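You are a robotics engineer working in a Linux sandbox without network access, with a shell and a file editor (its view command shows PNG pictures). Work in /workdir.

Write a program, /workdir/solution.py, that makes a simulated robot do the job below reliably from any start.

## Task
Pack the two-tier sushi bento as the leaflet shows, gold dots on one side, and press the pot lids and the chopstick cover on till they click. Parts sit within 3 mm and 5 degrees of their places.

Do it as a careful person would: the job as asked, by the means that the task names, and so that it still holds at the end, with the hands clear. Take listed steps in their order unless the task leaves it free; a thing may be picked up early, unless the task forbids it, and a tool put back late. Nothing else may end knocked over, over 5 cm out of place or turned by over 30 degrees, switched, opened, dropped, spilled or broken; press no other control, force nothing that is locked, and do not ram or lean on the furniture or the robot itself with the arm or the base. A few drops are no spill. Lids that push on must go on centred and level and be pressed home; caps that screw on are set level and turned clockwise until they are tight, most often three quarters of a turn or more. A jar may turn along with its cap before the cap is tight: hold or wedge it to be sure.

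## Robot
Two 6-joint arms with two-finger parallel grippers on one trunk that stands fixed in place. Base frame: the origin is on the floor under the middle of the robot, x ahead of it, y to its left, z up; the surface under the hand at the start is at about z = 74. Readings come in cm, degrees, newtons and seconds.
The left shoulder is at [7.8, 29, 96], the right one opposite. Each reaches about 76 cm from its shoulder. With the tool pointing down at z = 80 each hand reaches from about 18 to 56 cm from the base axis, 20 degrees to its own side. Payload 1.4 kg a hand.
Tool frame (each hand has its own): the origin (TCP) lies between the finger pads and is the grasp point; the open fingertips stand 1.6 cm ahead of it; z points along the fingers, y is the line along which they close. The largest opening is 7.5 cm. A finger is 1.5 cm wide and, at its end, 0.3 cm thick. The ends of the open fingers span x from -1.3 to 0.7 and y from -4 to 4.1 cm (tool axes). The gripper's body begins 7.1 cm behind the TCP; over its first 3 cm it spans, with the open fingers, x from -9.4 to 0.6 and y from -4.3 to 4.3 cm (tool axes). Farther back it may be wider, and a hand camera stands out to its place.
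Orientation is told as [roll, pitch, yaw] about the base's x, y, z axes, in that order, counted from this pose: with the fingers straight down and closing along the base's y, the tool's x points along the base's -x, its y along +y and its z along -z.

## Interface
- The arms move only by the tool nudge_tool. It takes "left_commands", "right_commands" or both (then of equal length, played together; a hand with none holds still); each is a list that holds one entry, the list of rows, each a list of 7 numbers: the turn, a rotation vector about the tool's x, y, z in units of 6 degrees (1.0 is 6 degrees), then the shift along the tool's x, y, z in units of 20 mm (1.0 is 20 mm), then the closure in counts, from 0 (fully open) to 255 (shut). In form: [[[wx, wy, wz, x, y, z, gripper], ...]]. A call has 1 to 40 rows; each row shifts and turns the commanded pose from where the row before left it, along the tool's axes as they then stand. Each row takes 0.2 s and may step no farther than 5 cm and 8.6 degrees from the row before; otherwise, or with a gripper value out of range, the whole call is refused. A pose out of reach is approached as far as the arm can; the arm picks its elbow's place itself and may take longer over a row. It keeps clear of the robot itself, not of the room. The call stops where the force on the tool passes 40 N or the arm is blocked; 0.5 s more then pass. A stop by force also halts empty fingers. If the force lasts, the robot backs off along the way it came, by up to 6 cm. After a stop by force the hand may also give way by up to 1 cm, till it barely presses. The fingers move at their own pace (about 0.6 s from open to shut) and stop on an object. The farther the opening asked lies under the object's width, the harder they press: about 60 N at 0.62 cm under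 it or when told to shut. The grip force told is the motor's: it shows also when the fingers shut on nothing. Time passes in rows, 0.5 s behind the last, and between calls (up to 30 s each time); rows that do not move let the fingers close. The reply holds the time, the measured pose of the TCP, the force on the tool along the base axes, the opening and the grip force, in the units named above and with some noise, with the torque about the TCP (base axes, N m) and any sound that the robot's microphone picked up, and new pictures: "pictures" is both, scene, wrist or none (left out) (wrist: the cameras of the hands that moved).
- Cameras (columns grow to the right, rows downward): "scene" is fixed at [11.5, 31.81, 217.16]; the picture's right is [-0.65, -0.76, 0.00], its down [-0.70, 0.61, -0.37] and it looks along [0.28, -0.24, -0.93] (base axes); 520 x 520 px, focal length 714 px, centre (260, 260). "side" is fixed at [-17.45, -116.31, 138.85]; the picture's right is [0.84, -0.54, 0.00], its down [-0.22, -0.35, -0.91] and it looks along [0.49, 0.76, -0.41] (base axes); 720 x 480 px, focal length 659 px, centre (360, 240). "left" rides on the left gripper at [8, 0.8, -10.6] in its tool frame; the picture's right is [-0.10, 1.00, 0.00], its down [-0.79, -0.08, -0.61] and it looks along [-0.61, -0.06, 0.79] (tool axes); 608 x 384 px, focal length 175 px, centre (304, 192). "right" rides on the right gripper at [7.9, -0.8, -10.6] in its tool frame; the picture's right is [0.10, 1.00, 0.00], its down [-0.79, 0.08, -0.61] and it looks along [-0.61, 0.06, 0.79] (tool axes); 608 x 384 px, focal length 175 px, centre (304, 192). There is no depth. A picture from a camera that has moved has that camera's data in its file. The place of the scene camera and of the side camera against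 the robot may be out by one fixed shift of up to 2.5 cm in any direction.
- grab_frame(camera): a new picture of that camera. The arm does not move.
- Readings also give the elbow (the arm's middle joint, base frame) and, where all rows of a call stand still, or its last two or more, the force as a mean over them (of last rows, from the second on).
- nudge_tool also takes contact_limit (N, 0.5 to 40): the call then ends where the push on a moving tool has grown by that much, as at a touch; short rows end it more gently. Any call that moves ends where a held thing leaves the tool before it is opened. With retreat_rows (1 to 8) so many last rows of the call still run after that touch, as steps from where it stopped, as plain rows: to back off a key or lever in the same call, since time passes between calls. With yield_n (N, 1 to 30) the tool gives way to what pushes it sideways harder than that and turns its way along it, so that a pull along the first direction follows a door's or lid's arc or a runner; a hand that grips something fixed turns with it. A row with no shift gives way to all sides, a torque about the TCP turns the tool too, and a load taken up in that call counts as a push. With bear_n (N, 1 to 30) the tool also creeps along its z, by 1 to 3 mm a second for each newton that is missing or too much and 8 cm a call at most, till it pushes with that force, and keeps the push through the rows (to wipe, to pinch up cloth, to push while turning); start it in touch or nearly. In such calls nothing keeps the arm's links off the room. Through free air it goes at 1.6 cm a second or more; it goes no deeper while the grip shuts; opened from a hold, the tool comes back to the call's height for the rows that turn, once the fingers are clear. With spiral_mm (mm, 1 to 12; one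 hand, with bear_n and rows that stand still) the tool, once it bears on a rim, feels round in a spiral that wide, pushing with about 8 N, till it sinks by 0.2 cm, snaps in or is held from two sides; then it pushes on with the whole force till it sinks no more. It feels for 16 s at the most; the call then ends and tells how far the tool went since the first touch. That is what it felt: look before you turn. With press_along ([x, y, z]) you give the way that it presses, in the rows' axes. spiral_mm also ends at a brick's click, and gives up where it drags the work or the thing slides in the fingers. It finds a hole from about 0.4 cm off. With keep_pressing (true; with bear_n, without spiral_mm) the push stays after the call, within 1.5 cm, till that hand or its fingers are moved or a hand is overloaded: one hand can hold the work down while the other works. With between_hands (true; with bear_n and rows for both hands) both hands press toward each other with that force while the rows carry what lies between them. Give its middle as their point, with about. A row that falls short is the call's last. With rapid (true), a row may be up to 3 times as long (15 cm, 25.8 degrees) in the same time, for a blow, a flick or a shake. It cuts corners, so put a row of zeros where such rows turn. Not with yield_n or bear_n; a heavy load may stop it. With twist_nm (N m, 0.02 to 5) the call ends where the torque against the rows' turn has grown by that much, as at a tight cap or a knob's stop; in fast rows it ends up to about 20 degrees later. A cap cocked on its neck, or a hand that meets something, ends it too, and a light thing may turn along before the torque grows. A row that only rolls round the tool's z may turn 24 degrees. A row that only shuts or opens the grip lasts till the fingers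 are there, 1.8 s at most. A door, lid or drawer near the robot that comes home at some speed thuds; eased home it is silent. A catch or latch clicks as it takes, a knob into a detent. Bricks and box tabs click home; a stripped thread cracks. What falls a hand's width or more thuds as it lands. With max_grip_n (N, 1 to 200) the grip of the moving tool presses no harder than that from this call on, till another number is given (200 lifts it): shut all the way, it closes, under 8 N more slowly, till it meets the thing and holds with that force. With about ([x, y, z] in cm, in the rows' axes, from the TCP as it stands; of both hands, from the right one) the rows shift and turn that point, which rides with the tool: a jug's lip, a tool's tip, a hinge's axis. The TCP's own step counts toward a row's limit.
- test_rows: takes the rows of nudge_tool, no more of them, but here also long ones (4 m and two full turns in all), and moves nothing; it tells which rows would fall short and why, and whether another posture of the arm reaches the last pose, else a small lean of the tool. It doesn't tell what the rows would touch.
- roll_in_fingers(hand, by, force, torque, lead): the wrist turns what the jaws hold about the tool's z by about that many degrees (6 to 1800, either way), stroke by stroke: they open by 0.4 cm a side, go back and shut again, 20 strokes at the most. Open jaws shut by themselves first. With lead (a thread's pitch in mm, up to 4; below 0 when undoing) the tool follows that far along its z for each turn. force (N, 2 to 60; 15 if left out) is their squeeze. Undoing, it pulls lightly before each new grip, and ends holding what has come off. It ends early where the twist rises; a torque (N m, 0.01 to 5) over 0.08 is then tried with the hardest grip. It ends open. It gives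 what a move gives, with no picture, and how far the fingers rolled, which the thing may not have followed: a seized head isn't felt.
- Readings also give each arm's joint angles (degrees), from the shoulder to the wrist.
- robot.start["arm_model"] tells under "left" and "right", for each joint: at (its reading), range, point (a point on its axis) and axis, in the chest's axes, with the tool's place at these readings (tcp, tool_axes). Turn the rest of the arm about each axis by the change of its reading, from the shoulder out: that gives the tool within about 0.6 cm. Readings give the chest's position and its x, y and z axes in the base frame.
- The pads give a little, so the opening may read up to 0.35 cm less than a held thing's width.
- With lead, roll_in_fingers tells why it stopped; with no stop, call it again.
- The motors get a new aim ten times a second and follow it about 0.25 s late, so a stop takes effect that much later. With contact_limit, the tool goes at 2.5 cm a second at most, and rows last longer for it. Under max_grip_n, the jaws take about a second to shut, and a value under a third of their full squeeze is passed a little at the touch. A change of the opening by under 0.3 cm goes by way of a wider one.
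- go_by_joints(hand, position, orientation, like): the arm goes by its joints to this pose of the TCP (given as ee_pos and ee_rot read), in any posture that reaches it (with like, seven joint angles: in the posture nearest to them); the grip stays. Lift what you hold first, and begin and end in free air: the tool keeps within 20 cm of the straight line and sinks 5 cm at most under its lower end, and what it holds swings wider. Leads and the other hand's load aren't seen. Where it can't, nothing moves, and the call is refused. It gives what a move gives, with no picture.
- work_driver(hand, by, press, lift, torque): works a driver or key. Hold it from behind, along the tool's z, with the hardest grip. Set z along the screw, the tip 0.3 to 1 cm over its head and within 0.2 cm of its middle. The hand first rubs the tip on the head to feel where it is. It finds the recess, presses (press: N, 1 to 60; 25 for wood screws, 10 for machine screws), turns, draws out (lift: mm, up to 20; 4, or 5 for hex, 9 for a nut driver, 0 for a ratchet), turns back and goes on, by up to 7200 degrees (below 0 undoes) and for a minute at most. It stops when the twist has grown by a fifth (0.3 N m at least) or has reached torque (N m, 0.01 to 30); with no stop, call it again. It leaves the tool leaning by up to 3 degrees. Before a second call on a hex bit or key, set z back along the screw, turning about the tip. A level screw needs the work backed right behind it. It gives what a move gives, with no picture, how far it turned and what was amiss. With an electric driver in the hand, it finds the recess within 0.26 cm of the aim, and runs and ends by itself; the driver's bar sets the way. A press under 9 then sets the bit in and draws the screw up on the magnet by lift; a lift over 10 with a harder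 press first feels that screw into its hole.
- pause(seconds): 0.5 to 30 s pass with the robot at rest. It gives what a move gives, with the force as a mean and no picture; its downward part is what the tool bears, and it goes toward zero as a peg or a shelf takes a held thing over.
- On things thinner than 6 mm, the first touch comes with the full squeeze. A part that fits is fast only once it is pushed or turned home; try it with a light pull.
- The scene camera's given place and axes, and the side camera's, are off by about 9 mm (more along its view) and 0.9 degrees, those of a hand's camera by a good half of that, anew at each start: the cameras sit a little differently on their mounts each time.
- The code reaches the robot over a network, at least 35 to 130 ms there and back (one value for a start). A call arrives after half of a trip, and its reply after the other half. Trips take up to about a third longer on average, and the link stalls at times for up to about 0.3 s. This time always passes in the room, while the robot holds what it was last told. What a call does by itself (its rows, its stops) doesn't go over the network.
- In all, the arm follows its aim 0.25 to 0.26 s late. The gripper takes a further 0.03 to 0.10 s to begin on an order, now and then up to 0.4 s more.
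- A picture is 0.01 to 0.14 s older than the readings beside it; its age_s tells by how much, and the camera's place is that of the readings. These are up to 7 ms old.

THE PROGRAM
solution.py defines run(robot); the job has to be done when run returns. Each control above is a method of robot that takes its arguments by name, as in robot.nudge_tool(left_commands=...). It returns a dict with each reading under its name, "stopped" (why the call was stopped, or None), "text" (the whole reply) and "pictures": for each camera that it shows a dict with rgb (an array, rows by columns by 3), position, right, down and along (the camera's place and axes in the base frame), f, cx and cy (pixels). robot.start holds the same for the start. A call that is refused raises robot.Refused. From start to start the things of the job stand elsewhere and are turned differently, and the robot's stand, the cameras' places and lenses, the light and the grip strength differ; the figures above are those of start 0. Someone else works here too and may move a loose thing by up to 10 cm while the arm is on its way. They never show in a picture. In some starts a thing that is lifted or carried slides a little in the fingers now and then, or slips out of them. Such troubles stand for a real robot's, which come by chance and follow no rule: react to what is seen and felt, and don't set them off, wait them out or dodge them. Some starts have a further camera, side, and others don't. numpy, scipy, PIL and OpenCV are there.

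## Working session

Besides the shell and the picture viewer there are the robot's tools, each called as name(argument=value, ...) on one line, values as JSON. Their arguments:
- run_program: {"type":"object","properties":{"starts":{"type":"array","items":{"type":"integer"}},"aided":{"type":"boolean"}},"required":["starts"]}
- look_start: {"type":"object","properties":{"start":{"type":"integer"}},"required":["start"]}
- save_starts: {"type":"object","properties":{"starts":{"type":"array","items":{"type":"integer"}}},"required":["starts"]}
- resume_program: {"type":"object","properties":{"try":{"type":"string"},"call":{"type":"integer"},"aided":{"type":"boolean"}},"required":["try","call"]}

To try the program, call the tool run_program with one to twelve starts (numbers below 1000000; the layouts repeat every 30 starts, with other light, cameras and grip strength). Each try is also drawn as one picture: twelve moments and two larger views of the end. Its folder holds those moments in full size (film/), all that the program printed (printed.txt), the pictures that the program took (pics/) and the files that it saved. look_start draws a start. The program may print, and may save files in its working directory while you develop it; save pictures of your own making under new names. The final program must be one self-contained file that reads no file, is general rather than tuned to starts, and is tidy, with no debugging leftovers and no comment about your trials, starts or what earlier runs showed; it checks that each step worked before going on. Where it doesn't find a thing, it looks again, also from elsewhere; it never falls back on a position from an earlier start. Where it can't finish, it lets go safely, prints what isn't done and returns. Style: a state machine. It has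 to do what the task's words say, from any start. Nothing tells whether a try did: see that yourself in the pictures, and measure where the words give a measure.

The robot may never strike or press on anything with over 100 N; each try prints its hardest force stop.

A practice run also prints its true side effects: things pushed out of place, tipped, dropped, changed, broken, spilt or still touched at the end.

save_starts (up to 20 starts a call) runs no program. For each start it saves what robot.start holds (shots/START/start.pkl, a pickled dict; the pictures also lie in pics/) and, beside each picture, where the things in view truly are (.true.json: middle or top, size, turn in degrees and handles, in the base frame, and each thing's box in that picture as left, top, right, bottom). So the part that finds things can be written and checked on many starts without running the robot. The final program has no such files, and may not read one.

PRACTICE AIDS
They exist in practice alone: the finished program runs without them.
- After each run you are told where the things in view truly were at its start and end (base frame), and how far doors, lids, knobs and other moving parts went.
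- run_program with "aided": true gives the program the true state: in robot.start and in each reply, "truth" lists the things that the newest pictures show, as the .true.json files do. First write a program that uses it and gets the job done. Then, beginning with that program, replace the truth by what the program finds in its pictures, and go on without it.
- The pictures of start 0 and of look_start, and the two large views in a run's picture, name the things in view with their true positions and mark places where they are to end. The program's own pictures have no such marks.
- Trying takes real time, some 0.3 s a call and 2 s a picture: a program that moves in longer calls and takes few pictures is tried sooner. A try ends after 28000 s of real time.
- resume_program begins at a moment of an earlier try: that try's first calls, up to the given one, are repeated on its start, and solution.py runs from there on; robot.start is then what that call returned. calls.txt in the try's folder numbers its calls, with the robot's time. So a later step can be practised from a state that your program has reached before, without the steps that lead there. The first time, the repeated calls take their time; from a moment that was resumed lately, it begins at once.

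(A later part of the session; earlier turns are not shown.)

```bash
cd /workdir && sed -n 420,600p m/h_task.py; cat m/e_arm.py
```

```text
                arm.push(place(part.pose, part.kind.height * UP[None])[0], 10, gate.height + 0.3)
            height = self.watch()[1]
            log('  seated?', nudges[tries - 1][[0, 1, 5]] * [1, 1, 57], step_of(inverse(self.goal()) @ part.world()) * [1, 1, 1, 57, 57, 57], arm.clicks - self.clicks)  #D
            if height < deep or (self.step.push and arm.clicks > self.clicks):
                return
            if part.kind.large and tries == len(nudges) and height < gate.height + 0.5:
                return
            if part.kind is not DIVIDER:
                arm.rise(max(gate.height - height, 0) + 1.0)
        raise Trouble(f'the {part} does not go in')

    def set_down(self):
        """Lowers the part onto its seat. One that has no close fit there is then slid to its exact place."""
        (_, arm, _, host, seat), part = self.move, self.part
        self.clicks = arm.clicks
        if self.step.gate:
            self.enter(self.step.gate)
            return State.RELEASE
        if self.align(np.eye(4), 0.35, 0.1):
            arm.descend(self.goal() @ inverse(part.pose), -1.0, 0.4)
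        height = self.watch()[1]
        log('  seated?', step_of(inverse(self.goal()) @ part.world()) * [1, 1, 1, 57, 57, 57])  #D
        if height > 0.9:
            raise Trouble(f'the {part} meets something on its way down')
        self.model.lay_flat(part, host, seat)
        for _ in range(3):
            aside, _, turned = miss(part.world(), self.goal())
            log('  shove %.2f %.1f' % (aside, turned))  #D
            if aside < 0.1 and turned < 2:
                break
            arm.settle(shift(z=0.05) @ self.goal() @ inverse(part.pose), 0.06, 0.1)
            self.watch()
        return State.RELEASE

    def release(self):
        arm = self.move.arm
        self.space.let_go(arm, self.move.host)
        return State.PRESS if self.step.push and arm.clicks == self.clicks else State.CHECK

    def touch(self, x):
        """Sets the shut fingers on top of the part, so far along its x from its middle."""
        space, part, arm = self.space, self.part, self.move.arm
        top = shift(x, 0, part.kind.height)
        arm.shut(20)
        space.travel(arm, space.hover(arm, space.poke(arm, (part.world() @ top)[:3, 3]), 2))
        space.look(arm, self.move.host, part)
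        tool = space.poke(arm, (part.world() @ top)[:3, 3])
        arm.descend(tool, 0.5)
        arm.settle(shift(z=0.5) @ tool, 0.1, 0.2)
        arm.descend(tool, -1.0, 0.4)

    def press(self):
        """Presses the part home with the shut fingers."""
        part, arm = self.part, self.move.arm
        seen = self.space.identify(part, self.move.host)
        log('before press', step_of(inverse(self.goal()) @ part.world()) * [1, 1, 1, 57, 57, 57])  #D
        if not seen or miss(part.world(), self.goal())[0] > 0.35:
            return State.CHECK
        for x in (0, 7, -7) if part.kind.large else (0,):
            self.touch(x)
            arm.push(FINGERTIP * UP, self.step.push, 1.5)
            log('pressed', arm.clicks - self.clicks)  #D
            arm.rise(2.0)
            if arm.clicks > self.clicks:
                break
        return State.CHECK

    def check(self):
        """Accepts the step if its part has clicked, or sits well. A roll that has to be rolled back
        toward the wall is first set down again with some leeway."""
        part, index = self.part, self.index
        if self.step.push:
            self.sits(index, part, 0.27)  #D
            well = self.move.arm.clicks > self.clicks
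        else:
            well = self.sits(index, part, 0.2 if self.redone[index] < 2 else 0.27)
        self.rolled = rolled(self.space.recent[-1], part) if part.kind is ROLL and self.strokes < 3 else 0
        if self.rolled < 0 or (self.rolled and (inverse(self.seat(self.step)) @ part.world())[0, 3] > ROLLING / 2):
            return State.ROLL_BACK
        if well and not self.rolled:
            self.placed[index] = part
            self.uncovered += [] if self.step.gate else [index]
        else:
            self.undo(index)
        return State.CHOOSE

    def roll_back(self):
        """Strokes across the top of a roll that has rolled over, so that it lies on its underside again."""
        arm, way = self.move.arm, -self.rolled * ROLLING * self.part.world()[:3, 0]
        self.strokes += 1
        self.touch(self.rolled * ROLLING / 3)
        arm.stroke(shift(*2 * way) @ arm.pose(), 3)
        arm.ease()
        arm.rise(2.0)
        self.part.put(self.move.host, shift(*way) @ self.part.world(), spread(0.3, 0.05, 1, 2))
        return State.CHECK

    def inspect(self):
        """Makes sure that the parts have stayed in their places, before they are covered."""
        while self.uncovered:
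            index = self.uncovered[-1]
            well = self.sits(index, self.placed[index], 0.27)
            self.uncovered.pop()
            if not well:
                self.undo(index)
                break
        return State.CHOOSE

    def recover(self):
        """Gets the hands clear, and finds out what has moved."""
        space, arm = self.space, self.move and self.move.arm
        if arm and arm.held and not self.holding():
            seat = self.seat(self.step)
            inside = self.parts(BLACK_TIER)[0].kind.hull.distance(
                place(inverse(self.parts(BLACK_TIER)[0].world()), arm.held.world()[None, :3, 3]) * [1, 1, 0], 1) < 0.5
            space.drop(arm, seat[2, 3] if inside else rest_height(self.part.kind), spread(1.5, 0.5, 8, 15))
            arm.open(self.move.grasp.width + 0.8)
            if space.confirm(self.part):
                return State.PLAN
        elif arm and not arm.held and not arm.opening:
            arm.open(arm.width + 1.0)
        again = len(self.troubles[self.index]) % 3 == 0 and self.step.kind is not DIVIDER
        if arm and arm.held and (self.step.kind.large or again or not self.move.host):
            return State.PUT_BACK
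        space.refresh(KINDS)
        if arm and arm.held:
            if not space.identify(self.move.host):
                raise Trouble(f'the {self.move.host} is not to be found')
            return State.CARRY
        return State.CHOOSE

    def put_back(self):
        """Lays the held part down where it was taken from."""
        self.lower_at(self.origin)
        self.space.let_go(self.move.arm, None)
        return State.FINISH if self.given_up() else State.LOCATE

    def finish(self):
        """Takes the hands clear; what one still holds is first lowered till it rests."""
        for arm in self.space.arms:
            if arm.held:
                arm.descend(arm.pose(), TABLE - arm.held.world()[2, 3] - 0.5)
                self.space.let_go(arm, None)
            self.space.park(arm)
        return State.DONE


def run(robot):
    Job(robot).run(State.SURVEY)


# ------------------------------------------------------------------------------------- the arms

# Joint angles at which an arm is out of the overhead camera's view, and out of the other arm's way.
ASIDE = np.array([-85, -20, 105, 85, 0, 0])
REST = {'right': ASIDE, 'left': np.array([0, -25, 65, 80, 0, 0])}


class Trouble(Exception):
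    """Something did not go as planned."""


def camera_pose(picture):
    pose = shift(*picture['position'])
    pose[:3, :3] = Rotation.from_matrix(np.array([picture[axis] for axis in ('right', 'down', 'along')]).T).as_matrix()
    return pose


def miss(pose, goal):
    """How far a pose is from a goal: sideways, upward and in degrees."""
    offset = pose[:3, 3] - goal[:3, 3]
    return norm(offset[:2]), offset[2], norm(step_of(inverse(goal) @ pose)[3:]) / DEG


class Arm:
    """One arm with its hand and camera. Poses are true ones, as far as the model knows them; aim is
    the commanded pose, which the soft joints trail: by sag in free air, and by their friction."""

    def __init__(self, robot, model, side):
        self.robot, self.side = robot, side
        self.foot = (6.0, 30.0 if side == 'left' else -30.0)
        self.tool = Tool(model, self.foot)
        self.take(robot.start)
        self.aim, self.opening = self.tool.reading, WIDEST
        mount = inverse(self.aim) @ camera_pose(robot.start['pictures'][side])
        self.camera = Node(model, self.tool, mount, spread(0.3, 0.6, 0.5, 0.5))
        self.gain, self.held, self.clicks, self.aim_known = None, None, 0, True
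        self.sag, self.friction = np.zeros(6), np.zeros(6)

    def take(self, reply):
        pose = shift(*reply[self.side + '_ee_pos'])
        pose[:3, :3] = Rotation.from_euler('xyz', reply[self.side + '_ee_rot'], degrees=True).as_matrix()
        self.tool.read(pose @ DOWN)
        self.reply, self.width = reply, reply[self.side + '_width']

    def pose(self):
        return self.tool.world()

    def bearing(self, point):
        return math.degrees(math.atan2(point[1] - self.foot[1], point[0] - self.foot[0]))

    def reach(self):
        """How far out the tool is, as a share of the usual. The farther, the more the arm gives and trails."""
        return max(math.dist(self.tool.reading[:2, 3], self.foot) / 48, 1)

    def trailing(self):
        return JOINT_FRICTION * [1, self.reach(), 1, 1, 1, 1]

    def play(self, aims, hold=1, **options):
        """Commands these poses in turn, and holds the last for some rows. Tells why it stopped, if it did."""
        way, closure = [self.aim], float(np.clip(255 * (1 - self.opening / WIDEST), 0, 255))
        for aim in aims:
            step = step_of(inverse(way[-1]) @ aim)
            count = math.ceil(max(norm(step[:3]) / 4.5, norm(step[3:]) / (8 * DEG), 1))
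            way += [way[-1] @ pose_of(step * (k + 1) / count) for k in range(count)]
        way += [way[-1]] * hold
        for change in np.diff(backward(self.foot, np.array(way)), axis=0):
            self.friction = np.clip(self.friction + change, -self.trailing(), self.trailing())
        steps = [step_of(inverse(a) @ b) for a, b in zip(way, way[1:])]
        rows = [[*map(float, step[3:] / (6 * DEG)), *map(float, step[:3] / 2), closure] for step in steps]
        for first in range(0, len(rows), 40):
            self.take(self.robot.nudge_tool(**{self.side + '_commands': [rows[first:first + 40]]}, **options))
            self.clicks += sum(str(self.reply.get('heard')).count(sound) for sound in ('snap', 'click'))
            stopped = self.reply['stopped'] or next((key for key in self.reply if 'out of reach' in key), None)
            self.aim = self.tool.reading if stopped else way[min(first + 40, len(rows))]
            if stopped:
                self.aim_known = False
                return stopped
        return None

    def move(self, aims, hold=1, **options):
        stopped = self.play(aims, hold, **options)
        if stopped:
            raise Trouble(f'the {self.side} arm stopped: {stopped}')

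    def is_free(self):
        """Notes that the hand touches nothing, so that its sag is known."""
        self.sag = backward(self.foot, self.aim) - self.tool.angles - self.friction

    def held_off(self):
        """How far the tool is held off the pose that it would take in free air: sideways and upward,
        as it would be by the same force at the usual reach."""
        free = forward(self.foot, backward(self.foot, self.aim) - self.sag - self.friction)[0]
        return np.array(miss(self.tool.reading, free)[:2]) / self.reach() ** 2

    def ease(self):
        """Takes the aim back, so that the arm no longer pushes."""
        step = step_of(inverse(self.aim) @ forward(self.foot, np.clip(self.tool.angles + self.sag, JOINT_LOW, JOINT_HIGH))[0])
        count = math.ceil(norm(step[:3]) + 1)
        self.move([self.aim @ pose_of(step * (k + 1) / count) for k in range(count)])
        self.friction = np.zeros(6)

    def swing(self, waypoints):
        """Goes through free air by way of these joint angles."""
        aims = [self.aim]
        for q in waypoints:
            start = backward(self.foot, aims[-1])
            poses = [forward(self.foot, between)[0] for between in np.linspace(start, q, 7)]
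            steps = np.array([step_of(inverse(a) @ b) for a, b in zip(poses, poses[1:])])
            count = math.ceil(6 * max(norm(steps[:, :3]).max() / 3, norm(steps[:, 3:]).max() / (7 * DEG)) + 1e-6)
            aims += [forward(self.foot, between)[0] for between in [*np.linspace(start, q, count + 1)[1:], q]]
        self.move(aims[1:], 2)
        log('  swing', self.side, len(aims), self.tool.angles, 'lead', self.aim[:3, 3] - self.tool.reading[:3, 3])  #D
        if not self.aim_known:
            self.aim, self.aim_known = self.tool.reading, True
        aside, above, _ = miss(self.tool.reading, self.aim)
        limit = (3 if self.held and self.held.kind.large else 2) * self.reach()
        if aside > limit or not -0.2 - limit < above < 2 or any('leant on' in key for key in self.reply):
            self.ease()
            if norm(miss(self.tool.reading, self.aim)[:2]) > 2:
                self.aim = self.tool.reading
            raise Trouble(f'the {self.side} hand is held back')
        self.is_free()

    def line(self, pose, pace):
        """The aims that take the tool straight to a pose, with the aim as far ahead as it is now;
        joints that turn back first have their friction taken up."""
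        end = self.tool.reading_for(pose) @ inverse(self.tool.reading) @ self.aim
        step = step_of(inverse(self.aim) @ end)
        if norm(step[3:]) > 25 * DEG:
            raise Trouble(f'the {self.side} hand would have to turn close to things')
        count = math.ceil(max(norm(step[:3]) / pace, norm(step[3:]) / (4 * DEG)) + 1e-6)
        angles = backward(self.foot, np.array([self.aim @ pose_of(step * (k + 1) / count) for k in range(count)]))
        change = angles[-1] - backward(self.foot, self.aim)
        angles += (np.abs(change) > 0.25) * (self.trailing() * np.sign(change) - self.friction)
        return [forward(self.foot, q)[0] for q in np.clip(angles, JOINT_LOW, JOINT_HIGH)]

    def slide(self, pose, pace=1.0):
        self.move(self.line(pose, pace))

    def settle(self, pose, sideways=0.05, upward=0.1):
        """Corrects the aim till the tool is at the pose, as near as friction allows. Tells whether its way was free."""
        for _ in range(7):
            aside, above, turned = miss(self.pose(), pose)
            log('    settle', step_of(inverse(pose) @ self.pose()) * [1, 1, 1, 57, 57, 57], self.aim[:3, 3] - self.tool.reading[:3, 3])  #D
            if aside < sideways and abs(above) < upward and turned < 8 * sideways:
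                break
            self.slide(pose)
            if norm(self.held_off()) > 1.2:
                log('    settle held back', self.aim[:3, 3] - self.tool.reading[:3, 3])  #D
                self.ease()
                return False
        return True

    def rise(self, height):
        """Goes straight up by this much."""
        start = self.pose()
        for goal in (0.8, height, height):
            if miss(self.pose(), start)[1] < goal - 0.4:
                self.slide(shift(z=goal) @ start, 0.5)
                log('    rise', (self.pose() - start)[:3, 3])  #D

    def descend(self, pose, height, stride=0.6):
        """Goes down over a pose till it is that high above it, or meets something. Tells whether it got there."""
        above, forces = miss(self.pose(), pose)[1], [self.reply[self.side + '_force'][2]]
        for _ in range(10 + 2 * abs(int((above - height) / stride))):
            if above < height + 0.15:
                return True
            goal = max(above - stride, height)
            self.slide(shift(z=goal) @ pose, 0.4)
            before, above, (aside, held) = above, miss(self.pose(), pose)[1], self.held_off()
            forces.append(self.reply[self.side + '_force'][2])
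            log('    descend %.2f aside %.2f held %.2f %.2f' % (above, miss(self.pose(), pose)[0], aside, held), self.reply[self.side + '_force'])  #D
            if max(aside, held) > 1.4 or (before - above < stride / 2 and held > 0.7 and forces[-1] > np.median(forces[:-1]) + 2.5):
                break
            if above < goal + 0.05 and math.hypot(aside, held) < 0.4:
                self.is_free()
        self.ease()
        return False

    def loaded(self, pose, point, force):
        """The aim at which the tool, reading this pose, pushes with a force at one of its points."""
        angles = backward(self.foot, pose)
        torques = forward(self.foot, angles)[1].T @ np.r_[force, np.cross(place(pose, point[None])[0], force)]
        return forward(self.foot, angles + self.sag + torques / JOINT_STIFFNESS)[0]

    def push(self, point, force, travel):
        """Pushes straight down at a point of the tool, harder and harder, till something clicks, the force
        is reached or the tool has gone that far; then eases off."""
        clicks, start = self.clicks, self.pose()
        for load in np.arange(4, force + 1, 3):
            aim = self.loaded(self.tool.reading, point, -load * UP)
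            self.move([self.aim @ pose_of(step_of(inverse(self.aim) @ aim) / 2), aim])
            log('    push', load, (self.pose() - start)[:3, 3], self.reply[self.side + '_force'], self.reply[self.side + '_moment'], self.clicks)  #D
            if self.clicks > clicks or miss(self.pose(), start)[1] < -travel or miss(self.pose(), start)[0] > 0.8:
                break
        self.ease()

    def stroke(self, pose, force):
        """Draws the fingertips to a pose, as they press on something."""
        start, end = self.tool.reading, self.tool.reading_for(pose)
        step, way = step_of(inverse(start) @ end), (end - start)[:3, 3]
        self.move([self.loaded(start @ pose_of(step * share), FINGERTIP * UP, force * (0.25 * way / norm(way) * (share > 0) - UP))
                   for share in np.linspace(0, 1, 2 + int(norm(way) / 0.4))])

    def open(self, opening):
        self.opening = min(opening, WIDEST)
        self.move([], 3)

    def shut(self, squeeze):
        self.opening = 0.0
        self.move([], 6, max_grip_n=squeeze)

    def picture(self):
        self.move([], 1, pictures='wrist')
        return self.reply['pictures'][self.side]

    def view(self, picture):
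        view = View(picture, self.gain, self.camera.world())
        hide_gripper(view, inverse(self.camera.pose), self.width)
        return view
```

```bash
cd /workdir && cat m/b_parts.py; cat /tmp/dark2.py
```

```text
# ---------------------------------------------------------------------------------------- parts

# An outline is a solid whose silhouette shows these colours inside, between two heights; a picture's
# edges may lie off it by about so many pixels. With facing, it shows to that side only.
Outline = namedtuple('Outline', 'solid colours low high bias facing', defaults=(-99, 99, 0.2, None))
# A patch is a piece of a part's ground plan, less a hole, that shows these colours at these
# heights (or, if not wanted, does not). Out of sight, it counts as much as its credit. The
# score of a place is the product of how well the patches agree, each to the power of its weight.
Patch = namedtuple('Patch', 'colours heights area hole wanted credit weight', defaults=(None, True, 0.0, 1))
# A mark is some points that show these colours, unless the part is turned round; they face this way.
Mark = namedtuple('Mark', 'colours points facing')

WIDEST, FINGERTIP = 7.5, 1.6
# The hand's pitch, and how far it leans aside to keep clear of something as it takes a part.
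SLANTS = [(pitch, 0) for pitch in (15, 5, 25, -5, 33, 40, 46, 50, -15, -25, -35)]
SLANTS += [(pitch, side * lean) for pitch, lean in ((5, 7), (5, 12), (25, 7), (40, 7)) for side in (-1, 1)]


class Grasp(namedtuple('Grasp', 'pose width cost rough lean', defaults=(False, 0))):
    """The tool's pose in the frame of the held part, the part's width there and how unwelcome the grasp
    is. A rough one only serves to bring the part nearer."""

    def reaching(self):
        """The grasp as it is before the fingers shut and right the part."""
        return self._replace(pose=self.pose @ turn('x', self.lean))

    def basis(self, part):
        """The pose of a part that the grasp goes by: a rough one takes a leaning part as if it stood level."""
        pose, half = part.world(), part.kind.height / 2
        return upright(*(pose @ shift(z=half))[:3, 3], yaw_of(pose)) @ shift(z=-half) if self.rough else pose


def pinches(width, headings, points, cost=0.0):
    """The grasps with the fingertips 1 cm past one of the points, the first of which is the best. The
    hand's heading is across the line along which it closes."""
    return [Grasp(upright(*point, heading) @ turn('y', -pitch) @ DOWN @ shift(z=1 - FINGERTIP), width,
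                  cost + 0.08 * math.dist(point, points[0]) ** 2 + ((pitch - 12) / 28) ** 2 + abs(lean), False, lean)
            for point in points for heading in headings for pitch, lean in SLANTS]


def stretch(width, tips, pitch, cost, spin=0, swivel=0):
    """A rough grasp with the hand held low and its fingertips at this point, for the end of the arm's reach."""
    pose = shift(*tips) @ turn('y', -pitch) @ turn('z', spin) @ turn('y', swivel) @ DOWN @ shift(z=-FINGERTIP)
    return Grasp(pose, width, cost, True)


def round_grasps(width, height):
    far = [(0.5, 1.15, 52, 3), (0.4, 1.6, 55, 4)]
    return pinches(width, [0], [(0, 0, height)]) + [stretch(width, (x, 0, z), pitch, cost) for x, z, pitch, cost in far]


class Kind:
    """What a part looks like and how it is held. Its origin is the middle of its underside; period is
    the turn that leaves it as it was, 0 for a round part; squeeze is the grip force for it. The fingertips
    can drag it by the spots on its top; for a small part, their x counts away from the arm."""

    def __init__(self, name, period, blocks, outlines, patches, grasps=(), squeeze=15, mark=None, spots=()):
        self.name, self.period, self.blocks, self.outlines, self.patches = name, period, blocks, outlines, patches
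        self.grasps, self.squeeze, self.mark, self.spots = sorted(grasps, key=lambda grasp: grasp.cost), squeeze, mark, spots
        self.body = Body(blocks)
        self.hull = Body([Solid(self.body.corners)])
        self.plan = self.body.corners[ConvexHull(self.body.corners[:, :2]).vertices, :2]
        self.radius, self.height = norm(self.plan).max(), self.body.high[2]
        self.large = self.radius > 9 and np.ptp(self.plan[:, 1]) > 3
        self.turns = turn('z', np.arange(0, 360, period or 15))


def nearest_turn(period, seat, pose):
    """The seat, turned by whole periods to be as near as may be to the pose."""
    angle = yaw_of(inverse(seat) @ pose)
    return seat @ turn('z', angle - wrap(angle, period) if period else angle)


BLACK, RED, WOOD = ('black', 'glare'), ('red', 'pink'), ('table', 'bamboo', 'rice')
BARE, BOARD = ('table', 'sheen'), ('white', 'glare', 'cream')
RICE, WRAP = ('rice', 'cream', 'bamboo'), ('cream', 'rice', 'bamboo', 'carrot', 'avocado')
TIER_PLAN = rounded(rectangle(19.8, 13.3), 0.1, 8)
WALL, FLOOR, FOOT, TIER_HEIGHT = 0.25, 0.4, 0.6, 4.2
SLOT_X, CELL_X, ROW_Y = 3.25, 6.5, 2.8
PLATE_TOP, CRADLE_BED, CRADLE_Y = 1.0, 1.65, 1.15


def plain(colours, plan, heights):
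    """The patches of a part of one colour."""
    return [Patch(colours, heights, plan), Patch(colours, heights, rounded(plan, 1.2), rounded(plan, 0.2), False)]


def glossy(heights, *matt):
    """The patches of a black tier or lid, which may shine white but for a piece of it."""
    whole, around = plain(BLACK, TIER_PLAN, heights)
    return [whole._replace(colours=BLACK + ('white',)), around._replace(weight=3), Patch(BLACK, heights[-1:], *matt, weight=0.4)]


def tier_kind(name, colours, base, slots):
    top, middle = base + TIER_HEIGHT, base + TIER_HEIGHT / 2 + 0.05
    blocks = [prism(rectangle(20, WALL, y=side * (6.75 - WALL / 2)), base, top) for side in (-1, 1)]
    blocks += [prism(rectangle(WALL, 13.5, x=side * (10 - WALL / 2)), base, top) for side in (-1, 1)]
    blocks.append(prism(rectangle(19.3, 12.8), 0, base + FLOOR))
    blocks += [prism(rectangle(0.9, 0.6, x, y), base, base + 3.2) for x in slots for y in (-6.25, 6.25)]
    side = shift(0, -6.75, middle) @ turn('x', 90)
    outlines = [Outline(prism(rounded(rectangle(19.7, 13.2), 0.1, 8), base, top - 0.08), colours, top - 0.15),
                Outline(moved(prism(circle(0.87), 0, 0.06), side), ('gold',), facing=side[:3, 2])]
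    if colours is RED:
        outlines.append(Outline(prism(rounded(rectangle(19.5, 13.0), 0.15, 8), base, top), RED, high=base + 0.1, bias=1.0))
    grasps = []
    for sign in (-1, 1):
        grasps += pinches(WALL, (0, 180), [(x, sign * 6.62, top - 1) for x in (0, -2, 2, -5, 5, -7, 7)])
        grasps += pinches(WALL, (90, 270), [(sign * 9.87, y, top - 1) for y in (0, -2, 2, -4, 4)], 0.5)
    dot = Mark(('gold',), place(side, np.c_[circle(0.4, corners=8), np.zeros(8)]), side[:3, 2])
    patches = plain(RED, TIER_PLAN, (base, top)) if colours is RED else glossy((base, top), TIER_PLAN, rectangle(19, 12.5))
    return Kind(name, 360, blocks, outlines, patches, grasps, 45, dot)


def lid_kind():
    plate = prism(TIER_PLAN, FOOT, PLATE_TOP)
    blocks = [plate, prism(rectangle(19.3, 12.8), 0, FOOT)]
    for side in (-1, 1):
        blocks.append(prism(rectangle(0.3, 4.0, x=side * 8.9), PLATE_TOP, 2.5))
        blocks += [prism(rectangle(1.4, width, side * 6.0, y), PLATE_TOP, 2.5)
                   for y, width in ((-1.85, 0.3), (0, 1.2), (1.85, 0.3))]
    grasps = pinches(4.0, [180], [(6.0, 0, 2.2)]) + pinches(0.3, (90, 270), [(8.9, 0, 2.2)], 0.5)
    patches = glossy((PLATE_TOP,), rectangle(13.6, 4), rectangle(10.4, 5))
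    return Kind('lid', 180, blocks, [Outline(plate, BLACK, PLATE_TOP - 0.1)], patches, grasps, 45)


def cover_kind():
    plan = rectangle(19, 4.7)
    body = prism(plan, 0, 1.8)
    grasps = pinches(4.7, [0], [(x, 0, 1.5) for x in (0, -2, 2, -4, 4, -6, 6)])
    outlines = [Outline(body, RED, 1.7), Outline(body, RED, high=0.1, bias=0.7)]
    return Kind('chopstick cover', 180, [body], outlines, plain(RED, plan, (0, 1.8)), grasps, 25,
                spots=[(x, y, 1.8) for y in (0, 1.3, -1.3) for x in (-8.4, 8.4)])


def divider_kind():
    plan = rectangle(12.5, 0.3)
    body = prism(plan, 0, 3.1)
    patches = [Patch(('green',), (1.3, 2.7), plan)]
    grasps = pinches(0.3, [0], [(x, 0, 2.4) for x in (0, -2, 2, -4, 4)])
    return Kind('divider', 180, [body], [Outline(body, ('green',), bias=0.7)], patches, grasps, 45)


def maki_kind(filling):
    outlines = [Outline(prism(circle(1.7), 2.64, 2.65), RICE), Outline(prism(circle(1.8), 0, 2.6), ('nori',), high=2.4)]
    patches = [Patch((filling,), (2.6,), circle(0.45)), Patch(RICE + ('white',), (2.6,), circle(1.5), circle(0.95))]
    return Kind(filling + ' maki', 0, [prism(circle(1.8, corners=12), 0, 2.6)], outlines, patches,
                round_grasps(3.6, 1.8), 8, spots=[(x, 0, 2.6) for x in (1.3, 0.8, 0.3, -0.2)])


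def roll_kind():
    section = circle(1, corners=16) * [1.68, 1.48]
    levels = [(section * scale, side * y) for side in (-1, 1) for y, scale in ((4.2, 1), (4.5, 0.8))]
    body = moved(layers(*levels), shift(z=1.5) @ turn('x', 90))
    grasps = pinches(3.4, [90], [(0, y, 1.6) for y in (0, -1.5, 1.5, -3, 3)])
    for pitch, past, cost in ((20, 0.7, 2), (33, 0.4, 3), (44, 0.12, 5), (53, -0.1, 8)):
        grasps += [stretch(3.3, (past * math.sin(pitch * DEG), y, 1.5 - past * math.cos(pitch * DEG)), pitch,
                           cost + abs(y) / 2 + abs(swivel) / 30, spin, swivel)
                   for y in (0, -2, 2) for spin in (-90, 90) for swivel in (0, -15, 15)]
    return Kind('rice paper roll', 180, [body], [Outline(body, WRAP)], plain(WRAP, rectangle(3.0, 8.6), (1.8,)),
                grasps, 8, spots=[(x, 0, 3.0) for x in (1.6, 0.8, 0.2)])


def ball_kind():
    corners = [[-1.6, -1.5], [1.6, -1.5], [0, 1.5]]
    plan, face, band = rounded(corners, 0.9), rounded(corners, 0.65), rectangle(1.8, 2.0, y=-1.4)
    body = layers((face, 0), (plan, 0.3), (plan, 2.3), (face, 2.6))
    outlines = [Outline(body, ('rice', 'cream'), 0.5), Outline(prism(band, 2.6, 2.62), ('nori', 'black'))]
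    patches = [Patch(RICE, (2.6,), face, rounded(band, 0.2)),
               Patch(('nori', 'black', 'glare'), (2.6,), rectangle(1.4, 1.5, y=-1.3))]
    grasps = pinches(4.8, (0, 180), [(0, 0, 1.8)])
    for side in (-1, 1):
        grasps += pinches(4.65, (side * 62, side * 62 + 180), [(side * 0.35, -0.84, 1.8)], 0.5)
    return Kind('rice ball', 360, [prism(rounded(corners, 0.9, 8), 0, 2.6)], outlines, patches, grasps, 8,
                spots=[(0.3, 0, 2.6)])


def chopstick_kind():
    plan = np.array([[-8.5, -0.3], [5.6, -0.3], [8.5, -0.13], [8.5, 0.13], [5.6, 0.3], [-8.5, 0.3]])
    grasps = [grasp for z, cost in ((0.95, 0), (1.3, 1.5))
              for grasp in pinches(0.6, (0, 180), [(x, 0, z) for x in (0, -1, 1)], cost)]
    patches = plain(WOOD, plan, (0.6,)) + [Patch(BLACK, (0.6,), rectangle(16, 0.8, y=y), wanted=False) for y in (-1.3, 1.3)]
    return Kind('chopstick', 360, [prism(plan, 0, 0.6)], [Outline(prism(plan, 0.59, 0.6), WOOD)], patches, grasps, 20)


def pot_kind(name, side, top):
    """The sauce is glossy, so that its colour is sure only from above."""
    plan = circle(1.68)
    outlines = [Outline(prism(plan, 0, 2.2), side, high=2.1), Outline(prism(circle(1.64), 2.18, 2.19), (), bias=0.4)]
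    return Kind(name, 0, [prism(circle(1.68, corners=12), 0, 2.2)], outlines, plain(top, plan, (2.2,)),
                round_grasps(3.36, 1.9), spots=[(2.2, 0, 2.2)])


def pot_lid_kind():
    plan = circle(1.95)
    return Kind('pot lid', 0, [prism(circle(1.95, corners=12), 0, 1.1)], [Outline(prism(plan, 0, 1.1), ('white',), 0.5)],
                plain(('white',), plan, (1.1,)), pinches(3.9, [0], [(0, 0, 1.3)]), 25, spots=[(x, 0, 1.1) for x in (0.8, 0, -0.6)])


def leaflet_kind():
    """The leaflet leans back on a prop; only its margins are plain white."""
    def strip(length, width, x, up, colours=('white', 'cream'), **options):
        return Patch(colours, (max(up, 0) * 0.866,), rectangle(length, width, x, up * 0.5 - 7.5), **options)

    body = Solid(np.array([[x, y, z] for x in (-21.3, 21.3) for y, z in ((-7.5, 0), (7.5, 26.5), (9, 0))]))
    patches = [strip(41, 0.5, 0, 0.8), strip(41, 0.5, 0, 29.2, credit=0.6), strip(41, 1.0, 0, -2.5, BARE, credit=0.6)]
    patches += [strip(1.5, 2.0, x, 4, wanted=False) for x in (-23, 23)]
    return Kind('leaflet', 360, [body], [], patches)


BLACK_TIER = tier_kind('black tier', BLACK, 0, (-SLOT_X, SLOT_X))
RED_TIER = tier_kind('red tier', RED, FOOT, (SLOT_X,))
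LID, COVER, DIVIDER, CHOPSTICK, LEAFLET = lid_kind(), cover_kind(), divider_kind(), chopstick_kind(), leaflet_kind()
MAKI = {filling: maki_kind(filling) for filling in ('carrot', 'avocado', 'cabbage')}
ROLL, BALL, POT_LID = roll_kind(), ball_kind(), pot_lid_kind()
FOOD = *MAKI.values(), ROLL, BALL
CHILLI_POT = pot_kind('chilli pot', ('chilli',), RED + ('chilli',))
PEANUT_POT = pot_kind('peanut pot', ('gold',), ('gold',))


# ------------------------------------------------------------------------------------- the hand

# The edges of a finger as its camera sees them, with y counted outward from the gripping face.
FINGER_BACK = np.array([[0.6, 0.26, 1.62], [0.61, 0.75, -1.19], [0.62, 2.2, -4.66]])
FINGER_FACE = np.array([[0.05, 0.02, 1.52], [-0.52, 0.04, 1.52], [-1.75, 0.02, 0.08], [-4.48, 0.21, -2.88]])


@lru_cache(maxsize=None)
def hand_body(opening):
    """The fingers, the gripper, the wrist and the camera, in the tool's frame."""
    sections = [(-0.55, 0.27, 1.6), (-2.9, 0.75, -1.2), (-6.0, 2.2, -4.7), (-8.0, 2.6, -7.0)]
    blocks = []
    for side in (-1, 1):
        levels = [(rectangle(0.6 - x, thick, (0.6 + x) / 2, side * (opening + thick) / 2), z) for x, thick, z in sections]
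        blocks += [layers(*levels[:2]), layers(*levels[1:])]
    half = max(4.3, opening / 2 + 2.6)
    blocks += [box((-9.4, 0.9), (-half, half), (-10.1, -6.9)), prism(circle(3.5, -4.4, corners=6), -17, -10),
               prism(circle(6.5, -4.4, corners=6), -27, -16),
               layers((rectangle(1.6, 4.0, 8.3), -9.9), (rectangle(3.4, 4.0, 8.7), -11.3), (rectangle(11, 4.0, 4.5), -13.6))]
    return Body(blocks)
import sys,json,os
from ld import *
from PIL import Image
def scene_of(f):
    p=json.load(open(f[:-3]+'json')); p['rgb']=np.array(Image.open(f))[...,:3]; return p
class R: pass
runs={}
for r in sorted(glob.glob('runs/03[235]_start*')): runs[int(r.split('start')[1])]=r
base=LID.patches[:]
for n in sorted(runs)[int(sys.argv[1])::2]:
    L=pickle.load(open(runs[n]+'/replies.pkl','rb')); st=L[0][2]
    F=sorted(glob.glob(runs[n]+'/pics/*_scene.png'),key=lambda f:int(os.path.basename(f).split('_')[0]))
    pics=[o['pictures']['scene'] for _,_,o in L if 'scene' in o['pictures']][:2]
    for p,f in zip(pics,F): p['rgb']=np.array(Image.open(f))[...,:3]
    r=R(); r.start=st
    s=Workspace(r); s.scene=View(pics[1],s.overhead_gain,s.overhead.world())
    T=st['truth']; T=T['things'] if isinstance(T,dict) else T
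    tr={t['name']:t['centre'] for t in T}
    s.find(LEAFLET,1,[s.scene])
    o=[]
    for K in (LID,BLACK_TIER):
        for h in s.candidates(K,[s.scene],3):
            w=[k for k in ("black bento tier","bento lid","red bento tier") if k in tr and math.dist(tr[k][:2],h[1:3])<7]
            o.append('%s %.2f'%(w[0][-3:] if w else '(%d,%d)'%h[1:3],h.score))
        o.append('||')
    print(n,' '.join(o),flush=True)
```

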